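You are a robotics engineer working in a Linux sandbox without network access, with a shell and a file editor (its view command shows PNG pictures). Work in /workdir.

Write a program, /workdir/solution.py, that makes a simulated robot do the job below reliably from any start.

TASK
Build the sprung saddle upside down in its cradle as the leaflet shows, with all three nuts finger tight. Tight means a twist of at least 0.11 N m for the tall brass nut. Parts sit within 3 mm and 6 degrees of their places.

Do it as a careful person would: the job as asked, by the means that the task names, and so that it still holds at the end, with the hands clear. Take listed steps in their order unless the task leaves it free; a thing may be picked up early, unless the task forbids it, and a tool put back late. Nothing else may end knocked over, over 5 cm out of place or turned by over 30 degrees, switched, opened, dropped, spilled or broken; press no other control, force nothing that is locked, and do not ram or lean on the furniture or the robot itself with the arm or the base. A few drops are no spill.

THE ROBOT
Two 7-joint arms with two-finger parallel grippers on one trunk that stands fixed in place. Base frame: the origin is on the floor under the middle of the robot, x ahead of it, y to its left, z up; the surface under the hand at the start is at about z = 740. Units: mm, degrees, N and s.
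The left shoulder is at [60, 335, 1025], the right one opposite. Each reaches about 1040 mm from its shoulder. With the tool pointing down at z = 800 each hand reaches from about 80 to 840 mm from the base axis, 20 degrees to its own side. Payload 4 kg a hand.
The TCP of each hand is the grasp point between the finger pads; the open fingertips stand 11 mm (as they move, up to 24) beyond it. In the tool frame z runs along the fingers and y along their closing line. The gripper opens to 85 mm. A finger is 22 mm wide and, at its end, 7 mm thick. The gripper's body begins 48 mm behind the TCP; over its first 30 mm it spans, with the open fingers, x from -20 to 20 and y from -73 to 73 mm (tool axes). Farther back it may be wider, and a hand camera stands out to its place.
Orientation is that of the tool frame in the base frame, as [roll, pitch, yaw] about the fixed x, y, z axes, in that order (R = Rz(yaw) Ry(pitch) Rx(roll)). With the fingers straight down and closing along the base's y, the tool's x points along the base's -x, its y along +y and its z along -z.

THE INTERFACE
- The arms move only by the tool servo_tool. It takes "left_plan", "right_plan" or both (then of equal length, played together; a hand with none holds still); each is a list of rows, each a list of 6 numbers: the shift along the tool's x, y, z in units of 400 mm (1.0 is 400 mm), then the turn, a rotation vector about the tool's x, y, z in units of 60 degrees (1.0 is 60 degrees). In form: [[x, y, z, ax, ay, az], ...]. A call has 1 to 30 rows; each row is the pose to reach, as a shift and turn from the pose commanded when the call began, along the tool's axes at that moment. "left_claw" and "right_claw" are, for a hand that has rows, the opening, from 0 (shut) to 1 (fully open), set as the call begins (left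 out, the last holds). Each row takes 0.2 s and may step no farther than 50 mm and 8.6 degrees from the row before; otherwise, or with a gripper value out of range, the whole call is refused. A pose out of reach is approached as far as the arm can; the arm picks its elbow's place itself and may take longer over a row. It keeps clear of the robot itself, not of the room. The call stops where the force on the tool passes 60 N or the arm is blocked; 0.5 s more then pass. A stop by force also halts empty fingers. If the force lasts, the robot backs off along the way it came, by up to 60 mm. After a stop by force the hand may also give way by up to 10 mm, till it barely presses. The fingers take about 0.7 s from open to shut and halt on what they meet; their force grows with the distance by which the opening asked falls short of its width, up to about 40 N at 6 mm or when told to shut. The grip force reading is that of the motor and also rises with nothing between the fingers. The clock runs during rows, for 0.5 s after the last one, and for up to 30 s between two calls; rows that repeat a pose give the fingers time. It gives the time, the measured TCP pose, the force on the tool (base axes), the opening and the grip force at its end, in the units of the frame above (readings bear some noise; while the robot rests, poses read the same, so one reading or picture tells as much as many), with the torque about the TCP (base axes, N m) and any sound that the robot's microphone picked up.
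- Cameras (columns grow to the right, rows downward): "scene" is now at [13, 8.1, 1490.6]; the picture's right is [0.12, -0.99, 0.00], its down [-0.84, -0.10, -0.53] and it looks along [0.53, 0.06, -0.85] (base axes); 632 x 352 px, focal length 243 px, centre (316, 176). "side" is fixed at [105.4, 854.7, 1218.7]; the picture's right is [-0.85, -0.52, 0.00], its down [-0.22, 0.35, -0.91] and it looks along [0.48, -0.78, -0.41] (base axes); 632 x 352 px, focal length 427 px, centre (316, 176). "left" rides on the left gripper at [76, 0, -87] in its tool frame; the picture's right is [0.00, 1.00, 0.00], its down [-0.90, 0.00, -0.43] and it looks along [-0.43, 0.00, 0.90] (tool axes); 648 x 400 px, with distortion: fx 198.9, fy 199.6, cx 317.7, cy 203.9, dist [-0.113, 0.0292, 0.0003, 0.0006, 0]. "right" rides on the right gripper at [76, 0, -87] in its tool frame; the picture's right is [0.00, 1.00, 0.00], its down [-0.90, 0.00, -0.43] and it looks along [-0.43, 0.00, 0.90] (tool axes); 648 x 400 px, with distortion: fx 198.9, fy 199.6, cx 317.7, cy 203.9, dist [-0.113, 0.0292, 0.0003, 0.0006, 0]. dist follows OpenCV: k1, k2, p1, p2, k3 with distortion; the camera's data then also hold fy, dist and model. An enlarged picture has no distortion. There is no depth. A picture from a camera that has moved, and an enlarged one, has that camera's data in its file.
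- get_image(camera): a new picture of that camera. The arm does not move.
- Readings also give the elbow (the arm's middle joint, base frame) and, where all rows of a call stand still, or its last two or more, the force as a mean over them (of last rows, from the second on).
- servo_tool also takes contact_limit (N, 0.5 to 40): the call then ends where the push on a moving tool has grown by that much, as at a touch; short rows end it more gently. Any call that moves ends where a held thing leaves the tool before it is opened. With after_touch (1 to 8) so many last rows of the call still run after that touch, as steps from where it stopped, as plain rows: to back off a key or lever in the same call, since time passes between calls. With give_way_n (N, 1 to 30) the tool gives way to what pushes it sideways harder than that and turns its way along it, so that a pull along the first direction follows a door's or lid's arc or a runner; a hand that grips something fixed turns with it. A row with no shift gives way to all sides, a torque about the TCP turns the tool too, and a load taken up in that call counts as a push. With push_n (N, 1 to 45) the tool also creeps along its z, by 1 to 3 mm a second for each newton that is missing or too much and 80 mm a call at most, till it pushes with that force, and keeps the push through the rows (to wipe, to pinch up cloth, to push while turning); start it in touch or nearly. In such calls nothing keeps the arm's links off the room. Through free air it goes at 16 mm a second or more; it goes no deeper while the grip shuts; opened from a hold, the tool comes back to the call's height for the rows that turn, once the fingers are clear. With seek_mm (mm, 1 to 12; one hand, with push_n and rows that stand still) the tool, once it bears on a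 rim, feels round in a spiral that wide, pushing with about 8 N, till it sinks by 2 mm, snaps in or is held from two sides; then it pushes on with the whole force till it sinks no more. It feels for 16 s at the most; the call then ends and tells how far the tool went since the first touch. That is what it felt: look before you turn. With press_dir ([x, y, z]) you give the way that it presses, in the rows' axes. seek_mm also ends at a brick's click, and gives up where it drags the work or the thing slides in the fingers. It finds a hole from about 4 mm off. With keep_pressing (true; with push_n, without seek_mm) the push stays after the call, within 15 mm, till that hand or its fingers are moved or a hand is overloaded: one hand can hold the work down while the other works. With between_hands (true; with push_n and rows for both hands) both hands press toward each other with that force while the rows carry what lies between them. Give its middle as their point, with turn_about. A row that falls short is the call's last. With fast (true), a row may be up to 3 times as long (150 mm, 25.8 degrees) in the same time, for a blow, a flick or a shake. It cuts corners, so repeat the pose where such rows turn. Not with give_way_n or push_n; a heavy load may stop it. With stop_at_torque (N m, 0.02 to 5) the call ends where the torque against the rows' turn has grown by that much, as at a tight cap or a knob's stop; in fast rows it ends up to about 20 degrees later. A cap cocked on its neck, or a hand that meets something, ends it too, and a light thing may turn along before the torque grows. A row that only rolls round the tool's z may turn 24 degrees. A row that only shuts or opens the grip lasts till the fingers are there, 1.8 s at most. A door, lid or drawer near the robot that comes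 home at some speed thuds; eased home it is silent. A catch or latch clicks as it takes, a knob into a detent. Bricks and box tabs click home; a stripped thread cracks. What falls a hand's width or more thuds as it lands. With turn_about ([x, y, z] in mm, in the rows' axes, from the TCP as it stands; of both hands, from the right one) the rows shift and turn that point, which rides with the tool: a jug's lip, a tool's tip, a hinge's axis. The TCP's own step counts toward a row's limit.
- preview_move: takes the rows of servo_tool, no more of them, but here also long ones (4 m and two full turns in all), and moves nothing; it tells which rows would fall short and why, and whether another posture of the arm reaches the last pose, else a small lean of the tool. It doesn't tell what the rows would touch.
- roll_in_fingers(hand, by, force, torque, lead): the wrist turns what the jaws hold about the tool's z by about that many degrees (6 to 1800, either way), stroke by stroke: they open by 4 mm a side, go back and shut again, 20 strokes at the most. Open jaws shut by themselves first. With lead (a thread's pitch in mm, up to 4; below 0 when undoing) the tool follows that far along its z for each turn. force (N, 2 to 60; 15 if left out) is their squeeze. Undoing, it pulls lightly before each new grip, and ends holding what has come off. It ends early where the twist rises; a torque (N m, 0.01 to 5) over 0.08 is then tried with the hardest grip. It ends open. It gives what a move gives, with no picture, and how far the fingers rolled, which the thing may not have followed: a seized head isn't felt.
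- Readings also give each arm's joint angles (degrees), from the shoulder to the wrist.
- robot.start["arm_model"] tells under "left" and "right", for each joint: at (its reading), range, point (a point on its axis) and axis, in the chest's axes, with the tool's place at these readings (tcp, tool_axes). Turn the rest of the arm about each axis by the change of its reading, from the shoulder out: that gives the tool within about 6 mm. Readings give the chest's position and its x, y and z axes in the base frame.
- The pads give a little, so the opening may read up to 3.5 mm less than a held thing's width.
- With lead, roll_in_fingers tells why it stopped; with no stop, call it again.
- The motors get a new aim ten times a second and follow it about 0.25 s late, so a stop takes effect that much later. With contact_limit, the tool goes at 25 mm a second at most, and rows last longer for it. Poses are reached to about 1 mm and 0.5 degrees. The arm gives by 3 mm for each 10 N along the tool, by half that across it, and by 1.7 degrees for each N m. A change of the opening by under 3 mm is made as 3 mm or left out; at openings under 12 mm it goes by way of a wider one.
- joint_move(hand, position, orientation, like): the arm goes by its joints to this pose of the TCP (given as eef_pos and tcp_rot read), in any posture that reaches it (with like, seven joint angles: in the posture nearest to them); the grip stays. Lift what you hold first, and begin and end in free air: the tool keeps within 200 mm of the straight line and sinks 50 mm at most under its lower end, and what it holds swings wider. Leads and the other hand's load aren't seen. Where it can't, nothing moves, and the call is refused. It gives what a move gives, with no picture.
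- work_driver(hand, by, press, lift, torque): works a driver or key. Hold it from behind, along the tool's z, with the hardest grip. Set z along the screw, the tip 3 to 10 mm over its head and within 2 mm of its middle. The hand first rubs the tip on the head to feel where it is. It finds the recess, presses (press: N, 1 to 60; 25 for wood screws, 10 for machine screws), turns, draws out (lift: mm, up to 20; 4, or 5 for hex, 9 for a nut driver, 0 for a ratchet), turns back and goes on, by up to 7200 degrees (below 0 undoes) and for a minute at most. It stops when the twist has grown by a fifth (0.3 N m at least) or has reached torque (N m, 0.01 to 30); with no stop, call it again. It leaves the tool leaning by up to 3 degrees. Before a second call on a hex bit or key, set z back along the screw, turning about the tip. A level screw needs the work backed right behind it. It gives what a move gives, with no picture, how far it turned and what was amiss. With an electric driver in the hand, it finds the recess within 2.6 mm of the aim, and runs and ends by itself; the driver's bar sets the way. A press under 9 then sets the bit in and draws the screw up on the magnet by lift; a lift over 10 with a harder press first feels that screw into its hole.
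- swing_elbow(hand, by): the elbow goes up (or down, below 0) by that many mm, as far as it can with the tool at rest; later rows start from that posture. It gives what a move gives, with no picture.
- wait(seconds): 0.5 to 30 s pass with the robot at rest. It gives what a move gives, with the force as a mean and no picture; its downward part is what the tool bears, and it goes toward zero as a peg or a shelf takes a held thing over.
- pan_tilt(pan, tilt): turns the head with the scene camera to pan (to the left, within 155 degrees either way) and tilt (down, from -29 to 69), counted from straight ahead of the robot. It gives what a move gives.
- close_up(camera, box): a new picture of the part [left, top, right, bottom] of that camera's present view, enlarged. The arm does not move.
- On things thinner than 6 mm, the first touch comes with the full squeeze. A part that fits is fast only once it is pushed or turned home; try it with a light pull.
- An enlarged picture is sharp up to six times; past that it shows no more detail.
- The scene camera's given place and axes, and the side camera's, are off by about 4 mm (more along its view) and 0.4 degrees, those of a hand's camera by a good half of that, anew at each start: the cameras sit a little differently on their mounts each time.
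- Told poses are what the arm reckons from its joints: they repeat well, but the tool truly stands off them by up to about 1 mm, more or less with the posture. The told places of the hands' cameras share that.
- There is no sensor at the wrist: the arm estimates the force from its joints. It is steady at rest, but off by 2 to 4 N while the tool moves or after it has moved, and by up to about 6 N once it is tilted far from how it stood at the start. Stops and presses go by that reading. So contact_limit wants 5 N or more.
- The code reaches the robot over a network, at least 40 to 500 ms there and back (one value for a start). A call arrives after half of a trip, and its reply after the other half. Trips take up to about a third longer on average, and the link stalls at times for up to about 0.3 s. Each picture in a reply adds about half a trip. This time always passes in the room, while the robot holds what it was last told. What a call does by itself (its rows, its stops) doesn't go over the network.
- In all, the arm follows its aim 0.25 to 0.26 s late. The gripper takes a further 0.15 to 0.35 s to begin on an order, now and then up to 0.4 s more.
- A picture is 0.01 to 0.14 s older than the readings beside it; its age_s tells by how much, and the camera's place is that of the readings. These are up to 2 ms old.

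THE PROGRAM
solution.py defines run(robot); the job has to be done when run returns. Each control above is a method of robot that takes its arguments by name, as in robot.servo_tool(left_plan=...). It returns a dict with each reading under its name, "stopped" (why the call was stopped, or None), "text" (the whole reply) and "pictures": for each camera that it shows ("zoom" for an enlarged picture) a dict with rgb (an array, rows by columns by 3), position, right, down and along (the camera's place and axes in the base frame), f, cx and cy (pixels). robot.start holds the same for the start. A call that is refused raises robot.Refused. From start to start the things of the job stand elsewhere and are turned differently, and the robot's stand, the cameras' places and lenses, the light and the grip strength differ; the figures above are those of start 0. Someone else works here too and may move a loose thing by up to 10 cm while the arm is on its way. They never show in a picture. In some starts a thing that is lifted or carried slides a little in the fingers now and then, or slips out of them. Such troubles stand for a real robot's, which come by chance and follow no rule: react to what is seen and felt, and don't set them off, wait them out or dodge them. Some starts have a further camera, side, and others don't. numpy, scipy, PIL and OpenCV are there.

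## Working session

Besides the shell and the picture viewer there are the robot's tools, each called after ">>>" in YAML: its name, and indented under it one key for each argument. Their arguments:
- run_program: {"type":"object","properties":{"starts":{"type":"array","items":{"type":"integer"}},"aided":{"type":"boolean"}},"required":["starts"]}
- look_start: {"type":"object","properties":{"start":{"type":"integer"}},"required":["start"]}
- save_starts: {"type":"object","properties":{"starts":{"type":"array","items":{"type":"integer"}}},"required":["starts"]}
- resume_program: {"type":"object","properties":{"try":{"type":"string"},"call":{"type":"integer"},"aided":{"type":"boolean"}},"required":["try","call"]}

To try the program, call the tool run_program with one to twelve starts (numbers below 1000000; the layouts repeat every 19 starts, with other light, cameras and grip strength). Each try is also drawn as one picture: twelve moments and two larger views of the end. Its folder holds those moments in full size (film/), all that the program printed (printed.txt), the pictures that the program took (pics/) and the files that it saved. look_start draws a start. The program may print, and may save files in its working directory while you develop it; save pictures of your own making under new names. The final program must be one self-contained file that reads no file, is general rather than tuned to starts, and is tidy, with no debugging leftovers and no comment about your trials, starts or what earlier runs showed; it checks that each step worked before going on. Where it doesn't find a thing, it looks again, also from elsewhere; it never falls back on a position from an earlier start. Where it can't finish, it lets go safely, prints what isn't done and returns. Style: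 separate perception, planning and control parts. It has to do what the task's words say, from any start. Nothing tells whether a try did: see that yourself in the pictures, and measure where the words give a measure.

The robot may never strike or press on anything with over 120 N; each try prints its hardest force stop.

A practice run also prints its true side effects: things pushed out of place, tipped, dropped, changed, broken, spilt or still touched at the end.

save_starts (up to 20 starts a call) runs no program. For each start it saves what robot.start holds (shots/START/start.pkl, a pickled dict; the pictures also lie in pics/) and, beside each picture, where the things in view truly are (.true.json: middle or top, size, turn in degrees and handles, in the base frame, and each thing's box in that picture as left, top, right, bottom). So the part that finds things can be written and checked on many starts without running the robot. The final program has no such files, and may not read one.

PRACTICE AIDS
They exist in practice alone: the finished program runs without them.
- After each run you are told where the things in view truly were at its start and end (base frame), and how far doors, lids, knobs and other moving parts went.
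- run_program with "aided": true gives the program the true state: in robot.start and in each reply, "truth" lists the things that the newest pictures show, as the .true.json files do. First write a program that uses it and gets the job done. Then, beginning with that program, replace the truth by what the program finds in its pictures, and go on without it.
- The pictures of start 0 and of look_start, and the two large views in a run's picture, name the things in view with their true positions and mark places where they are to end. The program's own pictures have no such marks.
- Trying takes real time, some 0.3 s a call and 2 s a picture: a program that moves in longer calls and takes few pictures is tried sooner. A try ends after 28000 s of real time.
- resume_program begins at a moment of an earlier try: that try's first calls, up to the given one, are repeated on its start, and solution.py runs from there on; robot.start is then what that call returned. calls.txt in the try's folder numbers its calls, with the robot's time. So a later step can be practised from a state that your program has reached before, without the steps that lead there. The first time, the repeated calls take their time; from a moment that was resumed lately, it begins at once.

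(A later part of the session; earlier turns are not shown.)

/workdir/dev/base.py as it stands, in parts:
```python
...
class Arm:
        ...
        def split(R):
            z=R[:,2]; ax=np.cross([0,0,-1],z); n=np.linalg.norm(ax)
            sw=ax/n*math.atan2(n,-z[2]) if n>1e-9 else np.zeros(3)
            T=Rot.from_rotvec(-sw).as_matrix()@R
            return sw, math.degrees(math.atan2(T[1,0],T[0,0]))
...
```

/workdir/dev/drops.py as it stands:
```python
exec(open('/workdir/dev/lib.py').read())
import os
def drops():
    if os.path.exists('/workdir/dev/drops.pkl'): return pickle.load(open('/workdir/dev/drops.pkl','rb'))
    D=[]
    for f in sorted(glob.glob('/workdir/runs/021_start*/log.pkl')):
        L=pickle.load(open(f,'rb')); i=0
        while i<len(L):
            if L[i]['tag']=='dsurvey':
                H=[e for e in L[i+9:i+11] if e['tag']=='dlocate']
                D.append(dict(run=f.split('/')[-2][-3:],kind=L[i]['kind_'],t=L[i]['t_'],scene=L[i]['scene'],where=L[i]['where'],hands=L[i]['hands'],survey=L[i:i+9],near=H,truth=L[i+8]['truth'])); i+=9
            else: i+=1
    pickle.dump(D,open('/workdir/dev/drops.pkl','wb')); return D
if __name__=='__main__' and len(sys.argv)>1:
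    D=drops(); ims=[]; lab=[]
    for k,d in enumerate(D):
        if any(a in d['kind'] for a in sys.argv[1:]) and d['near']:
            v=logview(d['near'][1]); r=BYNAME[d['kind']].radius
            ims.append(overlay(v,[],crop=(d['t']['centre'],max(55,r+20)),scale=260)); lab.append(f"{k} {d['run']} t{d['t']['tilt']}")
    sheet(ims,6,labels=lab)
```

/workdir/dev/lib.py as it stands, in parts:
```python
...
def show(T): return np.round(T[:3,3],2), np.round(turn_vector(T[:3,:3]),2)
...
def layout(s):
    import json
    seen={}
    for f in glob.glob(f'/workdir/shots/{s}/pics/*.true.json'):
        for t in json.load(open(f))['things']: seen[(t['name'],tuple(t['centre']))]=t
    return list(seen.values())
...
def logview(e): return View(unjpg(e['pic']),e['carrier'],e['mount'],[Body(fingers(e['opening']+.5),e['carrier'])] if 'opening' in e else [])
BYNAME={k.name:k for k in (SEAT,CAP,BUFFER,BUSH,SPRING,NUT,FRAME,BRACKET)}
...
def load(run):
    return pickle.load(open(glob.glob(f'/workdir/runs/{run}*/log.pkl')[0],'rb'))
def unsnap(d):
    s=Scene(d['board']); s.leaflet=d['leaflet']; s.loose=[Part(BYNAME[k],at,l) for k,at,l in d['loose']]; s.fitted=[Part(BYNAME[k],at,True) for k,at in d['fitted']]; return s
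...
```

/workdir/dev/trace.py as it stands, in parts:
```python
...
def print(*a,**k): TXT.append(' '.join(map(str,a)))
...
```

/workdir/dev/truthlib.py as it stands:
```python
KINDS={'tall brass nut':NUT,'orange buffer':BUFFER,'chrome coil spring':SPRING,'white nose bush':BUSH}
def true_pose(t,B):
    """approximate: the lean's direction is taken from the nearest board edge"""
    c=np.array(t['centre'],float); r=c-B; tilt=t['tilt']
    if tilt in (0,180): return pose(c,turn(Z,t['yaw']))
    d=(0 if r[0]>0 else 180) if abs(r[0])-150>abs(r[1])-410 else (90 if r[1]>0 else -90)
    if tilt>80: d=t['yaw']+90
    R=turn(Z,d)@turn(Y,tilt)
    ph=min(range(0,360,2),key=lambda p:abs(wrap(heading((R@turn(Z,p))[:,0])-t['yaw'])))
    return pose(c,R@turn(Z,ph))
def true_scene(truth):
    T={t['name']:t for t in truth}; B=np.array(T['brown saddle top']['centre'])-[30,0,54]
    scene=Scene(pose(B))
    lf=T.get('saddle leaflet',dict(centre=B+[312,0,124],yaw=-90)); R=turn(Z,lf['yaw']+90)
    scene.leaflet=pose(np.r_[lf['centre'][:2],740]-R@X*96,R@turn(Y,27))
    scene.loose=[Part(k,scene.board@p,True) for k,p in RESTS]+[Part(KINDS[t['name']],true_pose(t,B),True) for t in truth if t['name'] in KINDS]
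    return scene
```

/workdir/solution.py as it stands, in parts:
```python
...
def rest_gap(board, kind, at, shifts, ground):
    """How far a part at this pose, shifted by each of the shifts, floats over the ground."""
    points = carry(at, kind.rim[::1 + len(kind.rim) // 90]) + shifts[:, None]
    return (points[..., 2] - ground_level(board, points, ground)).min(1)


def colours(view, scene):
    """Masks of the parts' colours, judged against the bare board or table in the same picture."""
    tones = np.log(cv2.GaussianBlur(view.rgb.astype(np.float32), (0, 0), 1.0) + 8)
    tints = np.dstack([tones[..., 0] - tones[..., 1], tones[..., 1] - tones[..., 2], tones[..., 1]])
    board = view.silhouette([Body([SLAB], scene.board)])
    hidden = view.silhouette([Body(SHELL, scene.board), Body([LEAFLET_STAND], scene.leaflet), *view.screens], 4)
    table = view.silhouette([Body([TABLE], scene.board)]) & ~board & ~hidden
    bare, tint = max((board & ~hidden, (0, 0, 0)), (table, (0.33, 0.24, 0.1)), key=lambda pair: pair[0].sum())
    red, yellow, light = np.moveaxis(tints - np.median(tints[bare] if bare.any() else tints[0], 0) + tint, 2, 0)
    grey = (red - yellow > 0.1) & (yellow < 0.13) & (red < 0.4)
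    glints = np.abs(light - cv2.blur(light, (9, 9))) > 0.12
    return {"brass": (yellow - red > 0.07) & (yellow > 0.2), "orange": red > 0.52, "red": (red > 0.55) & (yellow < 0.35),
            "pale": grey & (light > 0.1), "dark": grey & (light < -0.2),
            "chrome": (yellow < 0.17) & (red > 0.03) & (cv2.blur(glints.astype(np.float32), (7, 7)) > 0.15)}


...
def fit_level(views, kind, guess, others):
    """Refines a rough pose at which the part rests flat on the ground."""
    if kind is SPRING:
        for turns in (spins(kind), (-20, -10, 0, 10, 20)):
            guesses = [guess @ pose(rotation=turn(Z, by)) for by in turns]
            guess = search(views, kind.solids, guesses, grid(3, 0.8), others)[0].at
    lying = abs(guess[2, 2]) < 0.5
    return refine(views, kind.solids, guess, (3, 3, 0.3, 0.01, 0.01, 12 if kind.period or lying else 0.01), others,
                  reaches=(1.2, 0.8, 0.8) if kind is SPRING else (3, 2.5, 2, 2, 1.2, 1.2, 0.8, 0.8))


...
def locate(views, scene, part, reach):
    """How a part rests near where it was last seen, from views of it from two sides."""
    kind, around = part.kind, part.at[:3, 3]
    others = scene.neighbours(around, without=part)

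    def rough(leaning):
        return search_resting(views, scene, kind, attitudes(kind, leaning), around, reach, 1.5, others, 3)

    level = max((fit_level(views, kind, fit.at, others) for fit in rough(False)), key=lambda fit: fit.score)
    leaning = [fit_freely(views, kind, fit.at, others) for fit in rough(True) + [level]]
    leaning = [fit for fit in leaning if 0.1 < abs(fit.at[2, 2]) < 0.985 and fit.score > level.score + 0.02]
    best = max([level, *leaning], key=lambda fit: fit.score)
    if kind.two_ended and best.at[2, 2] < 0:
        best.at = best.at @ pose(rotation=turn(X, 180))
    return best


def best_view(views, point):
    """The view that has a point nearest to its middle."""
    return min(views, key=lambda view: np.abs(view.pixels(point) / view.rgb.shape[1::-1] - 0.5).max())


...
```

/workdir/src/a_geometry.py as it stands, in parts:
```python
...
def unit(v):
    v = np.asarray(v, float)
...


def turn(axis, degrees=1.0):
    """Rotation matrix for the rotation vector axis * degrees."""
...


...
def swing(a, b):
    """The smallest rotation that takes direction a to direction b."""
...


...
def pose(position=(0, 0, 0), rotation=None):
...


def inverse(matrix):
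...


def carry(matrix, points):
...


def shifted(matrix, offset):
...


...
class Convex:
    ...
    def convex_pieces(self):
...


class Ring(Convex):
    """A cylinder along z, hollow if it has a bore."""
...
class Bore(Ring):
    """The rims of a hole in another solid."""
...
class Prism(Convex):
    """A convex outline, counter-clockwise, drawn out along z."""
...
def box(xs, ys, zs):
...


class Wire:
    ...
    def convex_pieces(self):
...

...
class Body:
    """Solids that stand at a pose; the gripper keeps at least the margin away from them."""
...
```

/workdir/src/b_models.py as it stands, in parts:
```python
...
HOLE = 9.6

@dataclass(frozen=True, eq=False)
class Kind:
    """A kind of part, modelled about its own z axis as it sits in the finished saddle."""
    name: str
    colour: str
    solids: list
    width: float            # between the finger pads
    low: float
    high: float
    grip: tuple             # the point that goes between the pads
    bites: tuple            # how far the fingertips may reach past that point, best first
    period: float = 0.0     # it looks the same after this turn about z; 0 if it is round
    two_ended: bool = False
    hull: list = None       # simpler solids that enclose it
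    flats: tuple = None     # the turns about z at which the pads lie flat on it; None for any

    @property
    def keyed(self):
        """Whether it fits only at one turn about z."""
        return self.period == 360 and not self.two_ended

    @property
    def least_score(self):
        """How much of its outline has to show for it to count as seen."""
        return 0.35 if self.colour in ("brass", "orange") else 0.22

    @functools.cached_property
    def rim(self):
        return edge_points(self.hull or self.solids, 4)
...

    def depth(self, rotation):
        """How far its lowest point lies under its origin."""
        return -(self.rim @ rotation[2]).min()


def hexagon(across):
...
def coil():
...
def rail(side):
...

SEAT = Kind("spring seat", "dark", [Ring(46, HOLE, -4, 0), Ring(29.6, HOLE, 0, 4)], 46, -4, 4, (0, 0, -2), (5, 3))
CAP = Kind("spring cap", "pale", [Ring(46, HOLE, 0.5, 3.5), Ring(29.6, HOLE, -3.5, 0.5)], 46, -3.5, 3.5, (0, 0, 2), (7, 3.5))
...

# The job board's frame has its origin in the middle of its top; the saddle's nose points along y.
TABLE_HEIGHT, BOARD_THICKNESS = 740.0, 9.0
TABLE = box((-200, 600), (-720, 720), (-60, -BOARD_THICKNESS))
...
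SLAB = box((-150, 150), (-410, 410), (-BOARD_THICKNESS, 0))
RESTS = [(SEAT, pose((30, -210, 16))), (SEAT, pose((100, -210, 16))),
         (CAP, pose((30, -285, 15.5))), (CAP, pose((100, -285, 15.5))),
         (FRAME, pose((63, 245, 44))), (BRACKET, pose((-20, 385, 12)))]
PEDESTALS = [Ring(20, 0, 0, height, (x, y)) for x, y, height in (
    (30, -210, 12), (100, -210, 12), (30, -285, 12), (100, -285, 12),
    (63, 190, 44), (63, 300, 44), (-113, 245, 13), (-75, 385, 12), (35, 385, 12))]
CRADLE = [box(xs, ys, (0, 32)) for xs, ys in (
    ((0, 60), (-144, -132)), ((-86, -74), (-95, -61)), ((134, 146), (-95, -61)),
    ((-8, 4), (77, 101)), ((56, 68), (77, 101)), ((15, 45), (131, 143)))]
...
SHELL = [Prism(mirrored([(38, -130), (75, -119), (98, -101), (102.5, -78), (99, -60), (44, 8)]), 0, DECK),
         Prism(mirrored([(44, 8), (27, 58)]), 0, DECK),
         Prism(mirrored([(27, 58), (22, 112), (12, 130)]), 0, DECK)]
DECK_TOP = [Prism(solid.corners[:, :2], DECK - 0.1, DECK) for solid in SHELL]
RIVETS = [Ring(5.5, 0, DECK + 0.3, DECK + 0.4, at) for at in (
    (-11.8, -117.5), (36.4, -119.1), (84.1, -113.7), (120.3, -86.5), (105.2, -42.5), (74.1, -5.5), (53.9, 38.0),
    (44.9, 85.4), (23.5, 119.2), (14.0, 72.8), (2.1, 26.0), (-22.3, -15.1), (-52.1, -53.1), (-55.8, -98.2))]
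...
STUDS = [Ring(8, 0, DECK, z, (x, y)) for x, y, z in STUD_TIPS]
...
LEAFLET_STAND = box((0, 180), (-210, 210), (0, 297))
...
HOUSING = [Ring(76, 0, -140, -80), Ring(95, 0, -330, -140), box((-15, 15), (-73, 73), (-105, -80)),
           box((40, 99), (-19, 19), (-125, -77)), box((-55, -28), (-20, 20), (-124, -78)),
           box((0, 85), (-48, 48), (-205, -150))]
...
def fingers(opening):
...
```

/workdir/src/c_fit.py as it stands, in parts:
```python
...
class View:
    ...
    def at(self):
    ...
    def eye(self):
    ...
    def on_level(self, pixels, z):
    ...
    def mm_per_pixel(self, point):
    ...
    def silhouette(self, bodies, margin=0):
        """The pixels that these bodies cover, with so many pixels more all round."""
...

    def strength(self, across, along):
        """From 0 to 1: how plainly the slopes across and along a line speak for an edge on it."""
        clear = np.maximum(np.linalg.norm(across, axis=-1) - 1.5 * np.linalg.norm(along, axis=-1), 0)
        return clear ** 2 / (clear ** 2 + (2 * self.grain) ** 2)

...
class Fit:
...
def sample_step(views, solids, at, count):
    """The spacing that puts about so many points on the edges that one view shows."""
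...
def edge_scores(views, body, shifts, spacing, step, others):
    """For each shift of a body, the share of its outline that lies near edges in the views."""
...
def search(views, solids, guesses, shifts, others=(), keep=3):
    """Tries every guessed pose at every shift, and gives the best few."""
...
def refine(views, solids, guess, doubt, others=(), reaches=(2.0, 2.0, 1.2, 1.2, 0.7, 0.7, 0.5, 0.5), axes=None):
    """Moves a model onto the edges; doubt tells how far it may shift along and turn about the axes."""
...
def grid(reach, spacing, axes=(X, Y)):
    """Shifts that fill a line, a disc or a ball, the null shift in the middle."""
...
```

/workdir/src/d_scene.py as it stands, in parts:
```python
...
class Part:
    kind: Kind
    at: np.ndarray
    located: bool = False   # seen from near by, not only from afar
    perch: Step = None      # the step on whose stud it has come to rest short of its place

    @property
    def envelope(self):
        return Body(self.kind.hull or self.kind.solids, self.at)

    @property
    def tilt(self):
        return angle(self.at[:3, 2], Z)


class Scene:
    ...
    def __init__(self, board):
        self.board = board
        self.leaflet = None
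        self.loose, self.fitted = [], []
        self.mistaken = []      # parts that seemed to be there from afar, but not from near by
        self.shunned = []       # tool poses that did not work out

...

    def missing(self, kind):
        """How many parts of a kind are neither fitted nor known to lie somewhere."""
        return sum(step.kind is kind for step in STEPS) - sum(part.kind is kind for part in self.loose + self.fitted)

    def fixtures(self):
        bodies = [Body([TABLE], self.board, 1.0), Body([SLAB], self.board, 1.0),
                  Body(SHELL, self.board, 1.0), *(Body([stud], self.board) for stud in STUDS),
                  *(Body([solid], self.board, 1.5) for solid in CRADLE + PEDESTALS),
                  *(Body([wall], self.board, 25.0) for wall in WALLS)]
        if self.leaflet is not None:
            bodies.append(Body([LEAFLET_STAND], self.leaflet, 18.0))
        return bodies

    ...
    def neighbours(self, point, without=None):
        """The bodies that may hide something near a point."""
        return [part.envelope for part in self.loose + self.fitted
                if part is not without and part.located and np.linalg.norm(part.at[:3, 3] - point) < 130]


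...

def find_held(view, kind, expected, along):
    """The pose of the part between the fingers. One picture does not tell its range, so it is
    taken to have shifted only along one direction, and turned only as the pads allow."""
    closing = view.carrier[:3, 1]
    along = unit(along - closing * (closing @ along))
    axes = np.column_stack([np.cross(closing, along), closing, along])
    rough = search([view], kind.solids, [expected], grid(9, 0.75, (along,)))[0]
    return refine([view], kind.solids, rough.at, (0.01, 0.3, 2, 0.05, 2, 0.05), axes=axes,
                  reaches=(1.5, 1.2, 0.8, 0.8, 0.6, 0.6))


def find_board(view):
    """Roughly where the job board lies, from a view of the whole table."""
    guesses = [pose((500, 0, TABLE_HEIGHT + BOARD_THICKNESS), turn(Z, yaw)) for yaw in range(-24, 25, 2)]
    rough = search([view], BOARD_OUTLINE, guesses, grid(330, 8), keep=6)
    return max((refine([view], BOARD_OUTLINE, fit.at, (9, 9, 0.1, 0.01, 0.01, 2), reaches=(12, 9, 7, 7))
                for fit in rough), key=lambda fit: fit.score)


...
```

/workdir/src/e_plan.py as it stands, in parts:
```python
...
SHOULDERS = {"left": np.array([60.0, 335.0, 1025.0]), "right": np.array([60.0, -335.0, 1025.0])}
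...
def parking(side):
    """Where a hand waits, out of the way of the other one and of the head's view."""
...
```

```bash
cd /workdir; cp -r src dev/src_020; python3 - <<'E'
p='src/b_models.py'; s=open(p).read()
a=s.index('@dataclass(frozen=True, eq=False)\nclass Kind'); b=s.index('    @property\n    def keyed')
s=s[:a]+'''@dataclass(frozen=True, eq=False)
class Grip:
    """A way to hold a part: with no spin and no pitch the fingers point down its z and close along its y."""
    width: float            # between the pads
    point: tuple            # what goes between the pads
    bites: tuple            # how far the fingertips may reach past that point, best first
    spins: tuple = None     # the turns about z at which the pads lie flat on the part; None for any
    endwise: bool = False   # the pads close along the part's z instead


@dataclass(frozen=True, eq=False)
class Kind:
    """A kind of part, modelled about its own z axis as it sits in the finished saddle."""
    name: str
    colour: str
    solids: list
    grips: list             # the first is the one for fitting it
    rests: list             # the turns at which it lies still on level ground
    topple: float           # from up to this tilt it falls upright
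    period: float = 0.0     # it looks the same after this turn about z; 0 if it is round
    two_ended: bool = False
    hull: list = None       # simpler solids that enclose it

    @property
    def width(self):
        return self.grips[0].width

'''+s[b:]
a=s.index('SEAT = Kind('); b=s.index("# The job board's frame")
s=s[:a]+'''def by_ends(length, bites):
    return Grip(length, (0, 0, 0), bites, (0, 180), endwise=True)


UPRIGHT, LYING, OVERTURNED = 0 * X, 90 * X, 180 * X
SEAT = Kind("spring seat", "dark", [Ring(46, HOLE, -4, 0), Ring(29.6, HOLE, 0, 4)],
            [Grip(46, (0, 0, -2), (5, 3, 1.4))], [UPRIGHT, OVERTURNED], 76)
CAP = Kind("spring cap", "pale", [Ring(46, HOLE, 0.5, 3.5), Ring(29.6, HOLE, -3.5, 0.5)],
           [Grip(46, (0, 0, 2), (7, 3.5, 0.9))], [UPRIGHT, OVERTURNED], 76)
BUFFER = Kind("buffer", "orange", [Ring(22.8, 8.8, -17.8, 17.8)],
              [Grip(23, (0, 0, 5), (9, 5)), by_ends(35.6, (7, 3))], [UPRIGHT, LYING], 25, two_ended=True)
BUSH = Kind("nose bush", "pale", [Ring(22, HOLE, -11, 11)],
            [Grip(22, (0, 0, 2), (8, 4)), by_ends(22, (7, 3))], [UPRIGHT, LYING], 25, two_ended=True)
SPRING = Kind("coil spring", "chrome", [coil()],
              [Grip(42, (0, 0, 5), (12, 6))], [UPRIGHT, LYING], 25, 360, True, [Ring(42, 32, -23, 23)])
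NUT = Kind("nut", "brass", [Prism(hexagon(14), -5.5, 5.5), Bore(8.4, -5.5, 5.5)],
           [Grip(14, (0, 0, 0), (3.5, 2), tuple(range(30, 360, 60))), by_ends(11, (4, 1.5))],
           [UPRIGHT, LYING], 25, 60, True)
FRAME = Kind("rail frame", "dark", [Ring(23, HOLE, 0, 3.4, (0, -55)), Ring(23, HOLE, 0, 3.4, (0, 55)),
                                    Ring(23, HOLE, -31, -27.6, (-176, 0)), rail(1), rail(-1)],
             [Grip(50, (-78, 0, 3.4), (10, 6), (0, 180))], [11.5 * Y, OVERTURNED], 76, 360)
BRACKET = Kind("reflector bracket", "red", [Ring(22.8, HOLE, 0, 3, (-55, 0)), Ring(22.8, HOLE, 0, 3, (55, 0)),
                                            box((-46.8, 46.8), (-11.5, 3.9), (0, 3)),
                                            box((-25.8, 25.8), (-6.5, -1.6), (3, 34)),
                                            box((-23.3, 23.3), (-11.8, -6.5), (7.3, 32.4))],
               [Grip(10, (0, -6.7, 22), (10,), (0, 180)), Grip(51.6, (0, -4, 21), (6, 3), (90, 270))],
               [UPRIGHT, LYING, -112 * X], 22, 360)

'''+s[b:]
s=s.replace('''    def depth(self, rotation):''','''    def depth(self, rotation):''')
open(p,'w').write(s)

p='src/d_scene.py'; s=open(p).read()
s=s.replace('''    @property
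    def tilt(self):''','''    @property
    def middle(self):
        return carry(self.at, self.kind.middle)

    @property
    def tilt(self):''')
s=s.replace('''        self.mistaken = []      # parts that seemed to be there from afar, but not from near by
''','''        self.rests = list(RESTS)    # the pedestals whose parts have not been touched
        self.mistaken = []          # parts that seemed to be there, but were not
''').replace('''        self.shunned = []       #''','''        self.shunned = []           #''')
s=s.replace('''    def missing(self, kind):''','''    def strike_off(self, part, mistaken=False):
        """Notes that a loose part is no longer where it was, or never was there."""
        self.loose.remove(part)
        self.rests = [(kind, rest) for kind, rest in self.rests
                      if np.linalg.norm((self.board @ rest - part.at)[:3, 3]) > 15]
        if mistaken:
            self.mistaken.append(part)

    def missing(self, kind):''')
s=s.replace("Body([TABLE], self.board, 1.0), Body([SLAB], self.board, 1.0),\n                  Body(SHELL, self.board, 1.0), *(Body([stud], self.board) for stud in STUDS),","Body([TABLE], self.board, 0.2), Body([SLAB], self.board, 0.2),\n                  Body(SHELL, self.board, 0.2), *(Body([stud], self.board) for stud in STUDS),")
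s=s.replace("np.linalg.norm(part.at[:3, 3] - point) < 130]","np.linalg.norm(part.middle - point) < 105 + part.kind.radius]")
a=s.index('def find_held'); b=s.index('def find_board(view)')
s=s[:a]+'''def find_held(view, kind, expected, grip, resting):
    """The pose of the part between the fingers, turned only as the pads allow. Its range follows
    from the level on which it still rests or, less exactly, from its size in the picture."""
    closing = view.carrier[:3, 1]
    along = unit(np.cross(closing, Z if resting else carry(expected, grip.point) - view.eye))
    axes = np.column_stack([np.cross(closing, along), closing, along])
    rough = search([view], kind.solids, [expected], grid(8, 0.5, (along,)))[0]
    return refine([view], kind.solids, rough.at, (0.01 if resting else 3, 0.3, 2, 0.05, 2, 0.05), axes=axes,
                  reaches=(1.5, 1.2, 0.8, 0.8, 0.6, 0.6, 0.5, 0.5))


'''+s[b:]
open(p,'w').write(s)

p='src/c_fit.py'; s=open(p).read()
s=s.replace('''    def strength(self, across, along):''','''    def redrawn(self, other, z):
        """Another view's picture as this one would show it, if all that it shows lay at this height."""
        rows, columns = np.indices(self.rgb.shape[:2])
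        pixels = other.pixels(self.on_level(np.dstack([columns, rows]), z))
        return np.where(other.inside(pixels)[..., None],
                        cv2.remap(other.rgb, pixels.astype(np.float32), None, cv2.INTER_LINEAR), self.rgb)

    def strength(self, across, along):''')
open(p,'w').write(s)
E
cat > src/d_tparts.py <<'E'
# ======================================================================================
# Perception: how a loose part rests, told by its edges
# ======================================================================================


class Ground:
    """The height of some bodies over each square millimetre of the table."""

    CORNER = np.array([-200, -720])

    def __init__(self, board, bodies):
        self.board = board
        heights = np.full((800, 1440), -BOARD_THICKNESS, np.float32)
        pieces = [carry(inverse(board) @ body.at, piece)
                  for body in bodies for solid in body.solids for piece in solid.convex_pieces()]
        for piece in sorted(pieces, key=lambda piece: piece[:, 2].max()):
            corners = (piece[:, :2] - self.CORNER)[:, ::-1].round().astype(np.int32)
            cv2.fillConvexPoly(heights, cv2.convexHull(corners), float(piece[:, 2].max()))
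        self.heights = cv2.erode(heights, np.ones((3, 3), np.uint8)) + board[2, 3]

    def level(self, points):
        cells = (carry(inverse(self.board), points)[..., :2] - self.CORNER).round().astype(int)
        return self.heights[cells[..., 0].clip(0, 799), cells[..., 1].clip(0, 1439)]

    def gaps(self, kind, at, shifts):
        """How far a part at this pose, shifted by each of the shifts, floats over the ground."""
        points = carry(at, kind.rim[::1 + len(kind.rim) // 90]) + shifts[:, None]
        return (points[..., 2] - self.level(points)).min(1)


def grounds(scene, without=None):
    """What a part may rest on: table and board alone, these with the fixtures, and those with the other parts."""
    bare = [Body([SLAB], scene.board)]
    fixed = bare + [Body([*CRADLE, *PEDESTALS, *SHELL], scene.board)]
    parts = [part.envelope for part in scene.fitted + scene.loose if part.located and part is not without]
    return [Ground(scene.board, bodies) for bodies in (bare, fixed, fixed + parts)]


def attitudes(kind, leaning):
    """The rotations at which a part may rest on level ground or, with leaning, on other things."""
    def round_about(tilt, count, span=360):
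        return [turn(Z, span * k / count) @ turn(X, tilt) for k in range(count)]

    if kind.keyed:
        leans = [swing(Z, lean[:, 2]) for tilt, count in ((15, 5), (33, 9)) for lean in round_about(tilt, count)]
        return [yaw @ lean @ turn(rest) for yaw in round_about(0, round(kind.radius / 3))
                for lean in (leans if leaning else [np.eye(3)]) for rest in kind.rests]
    tilts = [np.linalg.norm(rest) for rest in kind.rests]
    if leaning:
        tilts = [abs(end - tilt) for end in tilts if end != 90 for tilt in (16, 32, 50, 70)]
    rotations = []
    for tilt in tilts:
        count = 1 if tilt in (0, 180) else round(22 * math.sin(math.radians(tilt))) + 2
        spins = (0,) if kind is not NUT else (0, 15, 30, 45) if tilt == 0 else (30,) if tilt == 90 else (0, 30)
        rotations += [lean @ turn(Z, spin) for lean in round_about(tilt, count, 180 if tilt == 90 else 360) for spin in spins]
    return rotations


def centred(kind, middle, rotation):
    """The pose of a part with its middle at this point."""
    return pose(middle - rotation @ kind.middle, rotation)


def search_resting(views, floors, kind, rotations, around, reach, others, keep):
    """The best few of the poses at which the part rests on one of the floors, its middle near a point."""
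    spacing = max(1.5, kind.radius / 16)
    level = grid(reach, spacing)
    step = sample_step(views, kind.solids, centred(kind, around, np.eye(3)), 90)
    found = []
    for rotation in rotations:
        guess = centred(kind, around, rotation)
        gaps = [floor.gaps(kind, guess, level) for floor in floors]
        shifts = np.vstack([(level - Z * gap[:, None])[gap < lower - 1] for lower, gap in zip([np.inf] + gaps, gaps)])
        scores = edge_scores(views, Body(kind.solids, guess), shifts, spacing, step, others)
        found.append(Fit(shifted(guess, shifts[scores.argmax()]), scores.max()))
    return sorted(found, key=lambda fit: -fit.score)[:keep]


def fit_freely(views, kind, guess, others):
    """Refines a rough pose in all directions; wires and long parts are first tried at turns near by."""
    rounds = []
    if kind is SPRING:
        rounds = [([Z * spin for spin in spins(kind)], 1.2), ([*grid(6, 4), 15 * Z, -15 * Z], 1.2), (grid(3, 2), 1.2)]
    elif kind.keyed:
        rounds = [(grid(1.5 * size, size, (X, Y, Z)), size / 2) for size in (8, 8, 4, 4, 2)]
    for turns, spacing in rounds:
        guesses = [centred(kind, carry(guess, kind.middle), guess[:3, :3] @ turn(by)) for by in turns]
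        guess = search(views, kind.solids, guesses, grid(2.5 * spacing, spacing, (X, Y, Z)), others)[0].at
    return refine(views, kind.solids, guess, (3, 3, 3, 8, 8, 12 if kind.period else 0.01), others, axes=guess[:3, :3],
                  reaches=(1.2, 0.8, 0.8) if kind is SPRING else (3, 2.5, 2, 2, 1.2, 1.2, 0.8, 0.8))


def fit_level(views, kind, guess, others):
    """Refines a rough pose at which the part rests flat on the ground."""
    if kind is SPRING:
        for turns in (spins(kind), (-20, -10, 0, 10, 20)):
            guesses = [guess @ pose(rotation=turn(Z, by)) for by in turns]
            guess = search(views, kind.solids, guesses, grid(3, 0.8), others)[0].at
    lying = abs(guess[2, 2]) < 0.5
    return refine(views, kind.solids, guess, (3, 3, 0.3, 0.01, 0.01, 12 if kind.period or lying else 0.01), others,
                  reaches=(1.2, 0.8, 0.8) if kind is SPRING else (3, 2.5, 2, 2, 1.2, 1.2, 0.8, 0.8))


def locate(views, scene, part):
    """How a part rests near where it was last seen, from views of it from two sides."""
    kind = part.kind
    others, floors = scene.neighbours(part.middle, without=part), grounds(scene, part)

    def rough(leaning):
        return search_resting(views, floors, kind, attitudes(kind, leaning), part.middle, 12 + kind.radius / 3,
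                              others, 5 if kind.keyed else 3)

    if kind.keyed:
        return max((fit_freely(views, kind, fit.at, others) for fit in rough(False) + rough(True)), key=lambda fit: fit.score)
    level = max((fit_level(views, kind, fit.at, others) for fit in rough(False)), key=lambda fit: fit.score)
    leaning = [fit_freely(views, kind, fit.at, others) for fit in rough(True) + [level]]
    leaning = [fit for fit in leaning if 0.1 < abs(fit.at[2, 2]) < 0.985 and fit.score > level.score + 0.02]
    best = max([level, *leaning], key=lambda fit: fit.score)
    if kind.two_ended and best.at[2, 2] < 0:
        best.at = best.at @ pose(rotation=turn(X, 180))
    return best


# ======================================================================================
# Perception: spotting loose parts from afar, by their colour or as something new
# ======================================================================================


def colours(view, scene):
    """Masks of the parts' colours, judged against the bare board or table in the same picture."""
    tones = np.log(cv2.GaussianBlur(view.rgb.astype(np.float32), (0, 0), 1.0) + 8)
    tints = np.dstack([tones[..., 0] - tones[..., 1], tones[..., 1] - tones[..., 2], tones[..., 1]])
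    board = view.silhouette([Body([SLAB], scene.board)])
    hidden = view.silhouette([Body(SHELL, scene.board), Body([LEAFLET_STAND], scene.leaflet), *view.screens], 4)
    table = view.silhouette([Body([TABLE], scene.board)]) & ~board & ~hidden
    bare, tint = max((board & ~hidden, (0, 0, 0)), (table, (0.33, 0.24, 0.1)), key=lambda pair: pair[0].sum())
    red, yellow, light = np.moveaxis(tints - np.median(tints[bare] if bare.any() else tints[0], 0) + tint, 2, 0)
    grey = (red - yellow > 0.1) & (yellow < 0.13) & (red < 0.4)
    glints = np.abs(light - cv2.blur(light, (9, 9))) > 0.12
    return {"brass": (yellow - red > 0.07) & (yellow > 0.2), "orange": red > 0.52, "red": (red > 0.55) & (yellow < 0.35),
            "pale": grey & (light > -0.2), "dark": grey & (light < 0.1),
            "chrome": (yellow < 0.17) & (red > 0.03) & (cv2.blur(glints.astype(np.float32), (7, 7)) > 0.15)}


def colour_share(view, scene, part):
    """How much of a part's silhouette has its colour."""
    inside = view.silhouette([part.envelope], -1) & ~view.silhouette(view.screens)
    return (colours(view, scene)[part.kind.colour] & inside).sum() / (inside.sum() + 1)


def novelties(view, before, scene):
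    """The pixels that show a thing which an earlier view did not; where a thing has gone, edges have gone too."""
    now, then = (cv2.GaussianBlur(np.log(rgb.astype(np.float32) + 20), (0, 0), 1.5)
                 for rgb in (view.rgb, view.redrawn(before, scene.board[2, 3])))
    busy_now, busy_then = (cv2.GaussianBlur(np.abs(cv2.Laplacian(tones, -1)).sum(2), (0, 0), 9) for tones in (now, then))
    return (np.abs(now - then).max(2) > 0.1) & (busy_now > busy_then)


class Glance:
    """A view from afar, with the pixels in it that may show a loose part."""

    def __init__(self, view, scene, hands, before=None):
        def covered(solids, margin_mm, at=scene.board):
            return view.silhouette([Body(solids, at)], round(margin_mm / self.scale))

        self.view = view
        self.scale = view.mm_per_pixel(view.on_level(np.array(view.rgb.shape[1::-1]) / 2, scene.board[2, 3]))
        table = (covered([TABLE], 0, shifted(scene.board, 25 * Z)) & ~covered([LEAFLET_STAND], 12, scene.leaflet)
                 & ~view.silhouette(hands, 8))
        plain = (~covered(SHELL + CRADLE + PEDESTALS, 4) | covered(DECK_TOP, -9)) & ~covered(STUDS + RIVETS, 2)
        self.colours = {colour: mask & table & plain for colour, mask in colours(view, scene).items()}
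        self.new = table & (novelties(view, before, scene) if before else False)

    def patches(self, kind, known, ground):
        """(how well it is filled, point) for each spot of the part's size that shows no known body."""
        size = min(2 * kind.radius, 46) / self.scale
        unknown = ~self.view.silhouette(known, 3)
        for mask in (self.colours[kind.colour], self.new):
            mask = (mask & unknown).astype(np.float32)
            fill = cv2.GaussianBlur(mask, (0, 0), size / 4) - cv2.GaussianBlur(mask, (0, 0), size)
            for _ in range(5):
                pixel = np.unravel_index(fill.argmax(), fill.shape)[::-1]
                if fill.max() < 0.12:
                    break
                sight = self.view.on_level(pixel, ground.board[2, 3] + np.arange(120, -10, -1.0)[:, None])
                under = sight[:, 2] - np.ptp(kind.rim, axis=0).min() / 2 < ground.level(sight)
                yield float(fill.max()), sight[under.argmax()]
                cv2.circle(fill, tuple(map(int, pixel)), round(size), 0, -1)


def best_view(views, point):
    """The view that has a point nearest to its middle."""
    return min(views, key=lambda view: np.abs(view.pixels(point) / view.rgb.shape[1::-1] - 0.5).max())


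def sightings(glances, scene, kind):
    """The poses at which a part of this kind seems to lie, the likeliest first."""
    def trust(point):
        return 0.3 ** sum(part.kind is kind and np.linalg.norm(part.middle - point) < kind.radius + 5
                          for part in scene.mistaken)

    floors, known = grounds(scene), [part.envelope for part in scene.loose + scene.fitted]
    patches = [(fill * trust(point), point, glance.view)
               for glance in glances for fill, point in glance.patches(kind, known, floors[1])]
    found, tried = [], []
    for fill, point, view in sorted(patches, key=lambda patch: -patch[0]):
        if len(tried) < 12 and all(np.linalg.norm(point - other) > kind.radius / 2 for other in tried):
            tried.append(point)
            views = [glance.view for glance in glances if glance.view.inside(glance.view.pixels(point), -90)]
            fit = search_resting(views if kind.keyed else [view], floors, kind, attitudes(kind, False), point,
                                 kind.radius if kind.keyed else 5 + kind.radius / 2, (), 1)[0]
            found.append(Fit(fit.at, fill * fit.score))
    return sorted(found, key=lambda fit: -fit.score)


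def spot_parts(glances, scene):
    """Adds to the scene the missing parts that these glances show."""
    for kind, rest in scene.rests:
        part = Part(kind, scene.board @ rest, located=True)
        if scene.missing(kind) and all(np.linalg.norm(other.middle - part.middle) > 10 for other in scene.parts(kind)):
            view = best_view([glance.view for glance in glances], part.middle)
            if search([view], kind.solids, [part.at], grid(4, 1))[0].score > 0.3:
                scene.loose.append(part)
    for kind in (BUFFER, NUT, SPRING, BUSH, CAP, SEAT, BRACKET, FRAME):
        for fit in sightings(glances, scene, kind) if scene.missing(kind) else ():
            part = Part(kind, fit.at)
            apart = all(np.linalg.norm(other.middle - part.middle) > 0.5 * min(kind.radius, other.kind.radius) + 5
                        for other in scene.loose + scene.fitted)
            if apart and scene.missing(kind) and fit.score > 0.02:
                scene.loose.append(part)
E
cat > dev/t17.py <<'E'
exec(open('/workdir/dev/lib.py').read())
import os
def surveys():
    if os.path.exists('/workdir/dev/surveys.pkl'): return pickle.load(open('/workdir/dev/surveys.pkl','rb'))
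    S={}
    for f in sorted(glob.glob('/workdir/runs/02[01]_start*/log.pkl')):
        L=pickle.load(open(f,'rb')); i=[i for i,e in enumerate(L) if e['tag']=='spot'][0]; S[int(f.split('/')[-2][9:])]=L[i:i+8]
    pickle.dump(S,open('/workdir/dev/surveys.pkl','wb')); return S
HANDS=[Body(fingers(85)+fingers(50)+HOUSING,parking(s)) for s in SHOULDERS]
def name_is(kind,t): return kind.name.split()[-1] in t['name'] and (kind is not SPRING or 'coil' in t['name'])
if __name__=='__main__':
  S=surveys(); st=collections.defaultdict(lambda:([],[]))
  for n,E in S.items():
    if len(sys.argv)>1 and str(n) not in sys.argv: continue
    sc=unsnap(E[0]['scene']); T=layout(n%19); G=[Glance(logview(e),sc,HANDS) for e in E]; t0=time.time()
    off=sc.board[:3,3]-(np.array([t for t in T if 'saddle top' in t['name']][0]['centre'])-[30,0,54]); out=[]
    _s=sightings
    def sightings(g,s,kind):
        R=_s(g,s,kind); tr=[np.array(t['centre'])+off for t in T if name_is(kind,t)]
        good=[max([f.score for f in R if np.linalg.norm(f.at[:3,3]-c)<18]+[0]) for c in tr]
        bad=[f for f in R if all(np.linalg.norm(f.at[:3,3]-c)>25 for c in tr)]
        st[kind.name][0].extend(good); st[kind.name][1].append(bad[0].score if bad else 0)
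        if bad and min(good)<1.5*bad[0].score or min(good)<0.05: out.append(f'{kind.name} {np.array(good)} {(tr[int(np.argmin(good))]-sc.board[:3,3]).round()} false {bad and (round(bad[0].score,2),(bad[0].at[:3,3]-sc.board[:3,3]).round())}')
        return R
    spot_parts(G,sc); sightings=_s
    wrong=[p.kind.name for p in sc.loose if not p.located and min(np.linalg.norm(np.array(t['centre'])+off-p.at[:3,3]) for t in T if name_is(p.kind,t))>18]
    print(n,len(sc.loose),'wrong',wrong,out,'%.1fs'%(time.time()-t0))
  for k,(g,b) in st.items(): print(k,'true',np.sort(g)[[0,1,2,len(g)//2]],'false',np.sort(b)[::-1][[0,1,2,len(b)//2]])
E
cd dev; time python3 t17.py
```

```text
0 14 wrong [] [] 7.8s
1 14 wrong [] [] 6.0s
10 14 wrong [] ['nose bush [0.38] [ 149. -376.   11.] false (np.float64(0.31), array([13., 72., 11.]))'] 6.4s
12 14 wrong [] [] 5.9s
19 14 wrong [] [] 6.1s
2 14 wrong [] ['nut [0.53 0.51 0.26] [-114. -163.    5.] false (np.float64(0.18), array([ 17., 421.,  -2.]))'] 7.0s
23 14 wrong [] [] 6.1s
3 14 wrong [] [] 5.8s
5 14 wrong [] [] 6.7s
6 14 wrong [] [] 6.7s
7 14 wrong [] [] 7.0s
9 14 wrong [] [] 6.3s
100 14 wrong [] [] 6.8s
101 14 wrong [] [] 7.2s
102 14 wrong [] ['nose bush [0.54] [ 187. -446.    2.] false (np.float64(0.44), array([42., 23., 51.]))'] 7.5s
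103 14 wrong [] ['nose bush [0.46] [ 271. -299.    2.] false (np.float64(0.37), array([-188.,  691.,    2.]))'] 6.7s
104 14 wrong [] [] 4.7s
105 14 wrong [] ['nose bush [0.58] [ 149. -376.   11.] false (np.float64(0.41), array([25., 23., 51.]))'] 5.1s
106 14 wrong [] [] 5.2s
107 14 wrong [] [] 5.9s
108 14 wrong [] [] 6.0s
109 14 wrong [] ['nose bush [0.56] [ 235. -301.    2.] false (np.float64(0.41), array([39., 23., 51.]))'] 8.2s
110 14 wrong [] [] 7.2s
111 14 wrong [] ['nose bush [0.53] [  68. -360.   11.] false (np.float64(0.42), array([ 4., 24., 51.]))'] 7.0s
buffer true [0.28 0.3  0.3  0.51] false [0.18 0.18 0.17 0.  ]
nut true [0.16 0.26 0.37 0.52] false [0.29 0.18 0.09 0.  ]
coil spring true [0.19 0.23 0.23 0.45] false [0.17 0.17 0.16 0.1 ]
nose bush true [0.38 0.4  0.46 0.58] false [0.44 0.42 0.41 0.27]
real	2m45.759s
user	2m42.600s
sys	0m1.156s
```

```bash
cd /workdir; python3 - <<'E'
p='src/d_tparts.py'; s=open(p).read()
s=s.replace('''        plain = (~covered(SHELL + CRADLE + PEDESTALS, 4) | covered(DECK_TOP, -9)) & ~covered(STUDS + RIVETS, 2)
        self.colours = {colour: mask & table & plain for colour, mask in colours(view, scene).items()}
''','''        plain = table & ~covered(SHELL + CRADLE + PEDESTALS + STUDS, 4)
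        deck = covered(DECK_TOP, -9) & ~covered(STUDS + RIVETS, 2)
        self.colours = {colour: mask & (plain if colour in ("pale", "dark") else plain | deck)
                        for colour, mask in colours(view, scene).items()}
''')
open(p,'w').write(s)
E
cat > dev/t18.py <<'E'
argv=__import__('sys').argv; __name__='x'
exec(open('/workdir/dev/t17.py').read()); exec(open('/workdir/dev/drops.py').read())
D=drops(); S=surveys(); res={}
for k,d in enumerate(D):
    if argv[1:] and not any(a==str(k) or a in d['kind'] for a in argv[1:]): continue
    kind=BYNAME[d['kind']]; sc=unsnap(d['scene']); sc.rests=[]; c=np.array(d['t']['centre'],float); t0=time.time()
    G=[Glance(logview(e),sc,HANDS,logview(b)) for e,b in zip(d['survey'][:8],S[int(d['run'])])]
    R=sightings(G,sc,kind); off=[np.linalg.norm(carry(f.at,kind.middle)-c) for f in R]; t1=time.time()
    good=[i for i,o in enumerate(off) if o<12+kind.radius/3]
    line=f"{k} {kind.name[-7:]} t{d['t']['tilt']} rank {good[:1]} scores {np.array([f.score for f in R[:3]])} off {np.array(off[:3]).round()} {t1-t0:.0f}s"
    if d['near']:
        V=[logview(e) for e in d['near']]; p=Part(kind,R[good[0]].at if good else centred(kind,c+[8,-8,0],np.eye(3))); sc.loose.append(p)
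        f=locate(V,sc,p); p.at=f.at; res[k]=f
        line+=f" | near {f.score:.2f} err {(p.middle-c).round(1)} tilt {p.tilt:.0f} col {[round(float(colour_share(v,sc,p)),2) for v in V]} {time.time()-t1:.0f}s"
    print(line,flush=True)
pickle.dump({k:f.at for k,f in res.items()},open(f'/workdir/dev/res_{argv[1] if argv[1:] else "all"}.pkl','wb'))
E
cd dev; (OMP_NUM_THREADS=1 python3 t18.py seat cap nut > o1.txt 2>&1 & OMP_NUM_THREADS=1 python3 t18.py frame bracket > o2.txt 2>&1 & wait); cat o1.txt o2.txt
```

```text
Still running in the background as job /tmp/bash_jobs.1000/64ca5704c0d0 (pid 4991).
```

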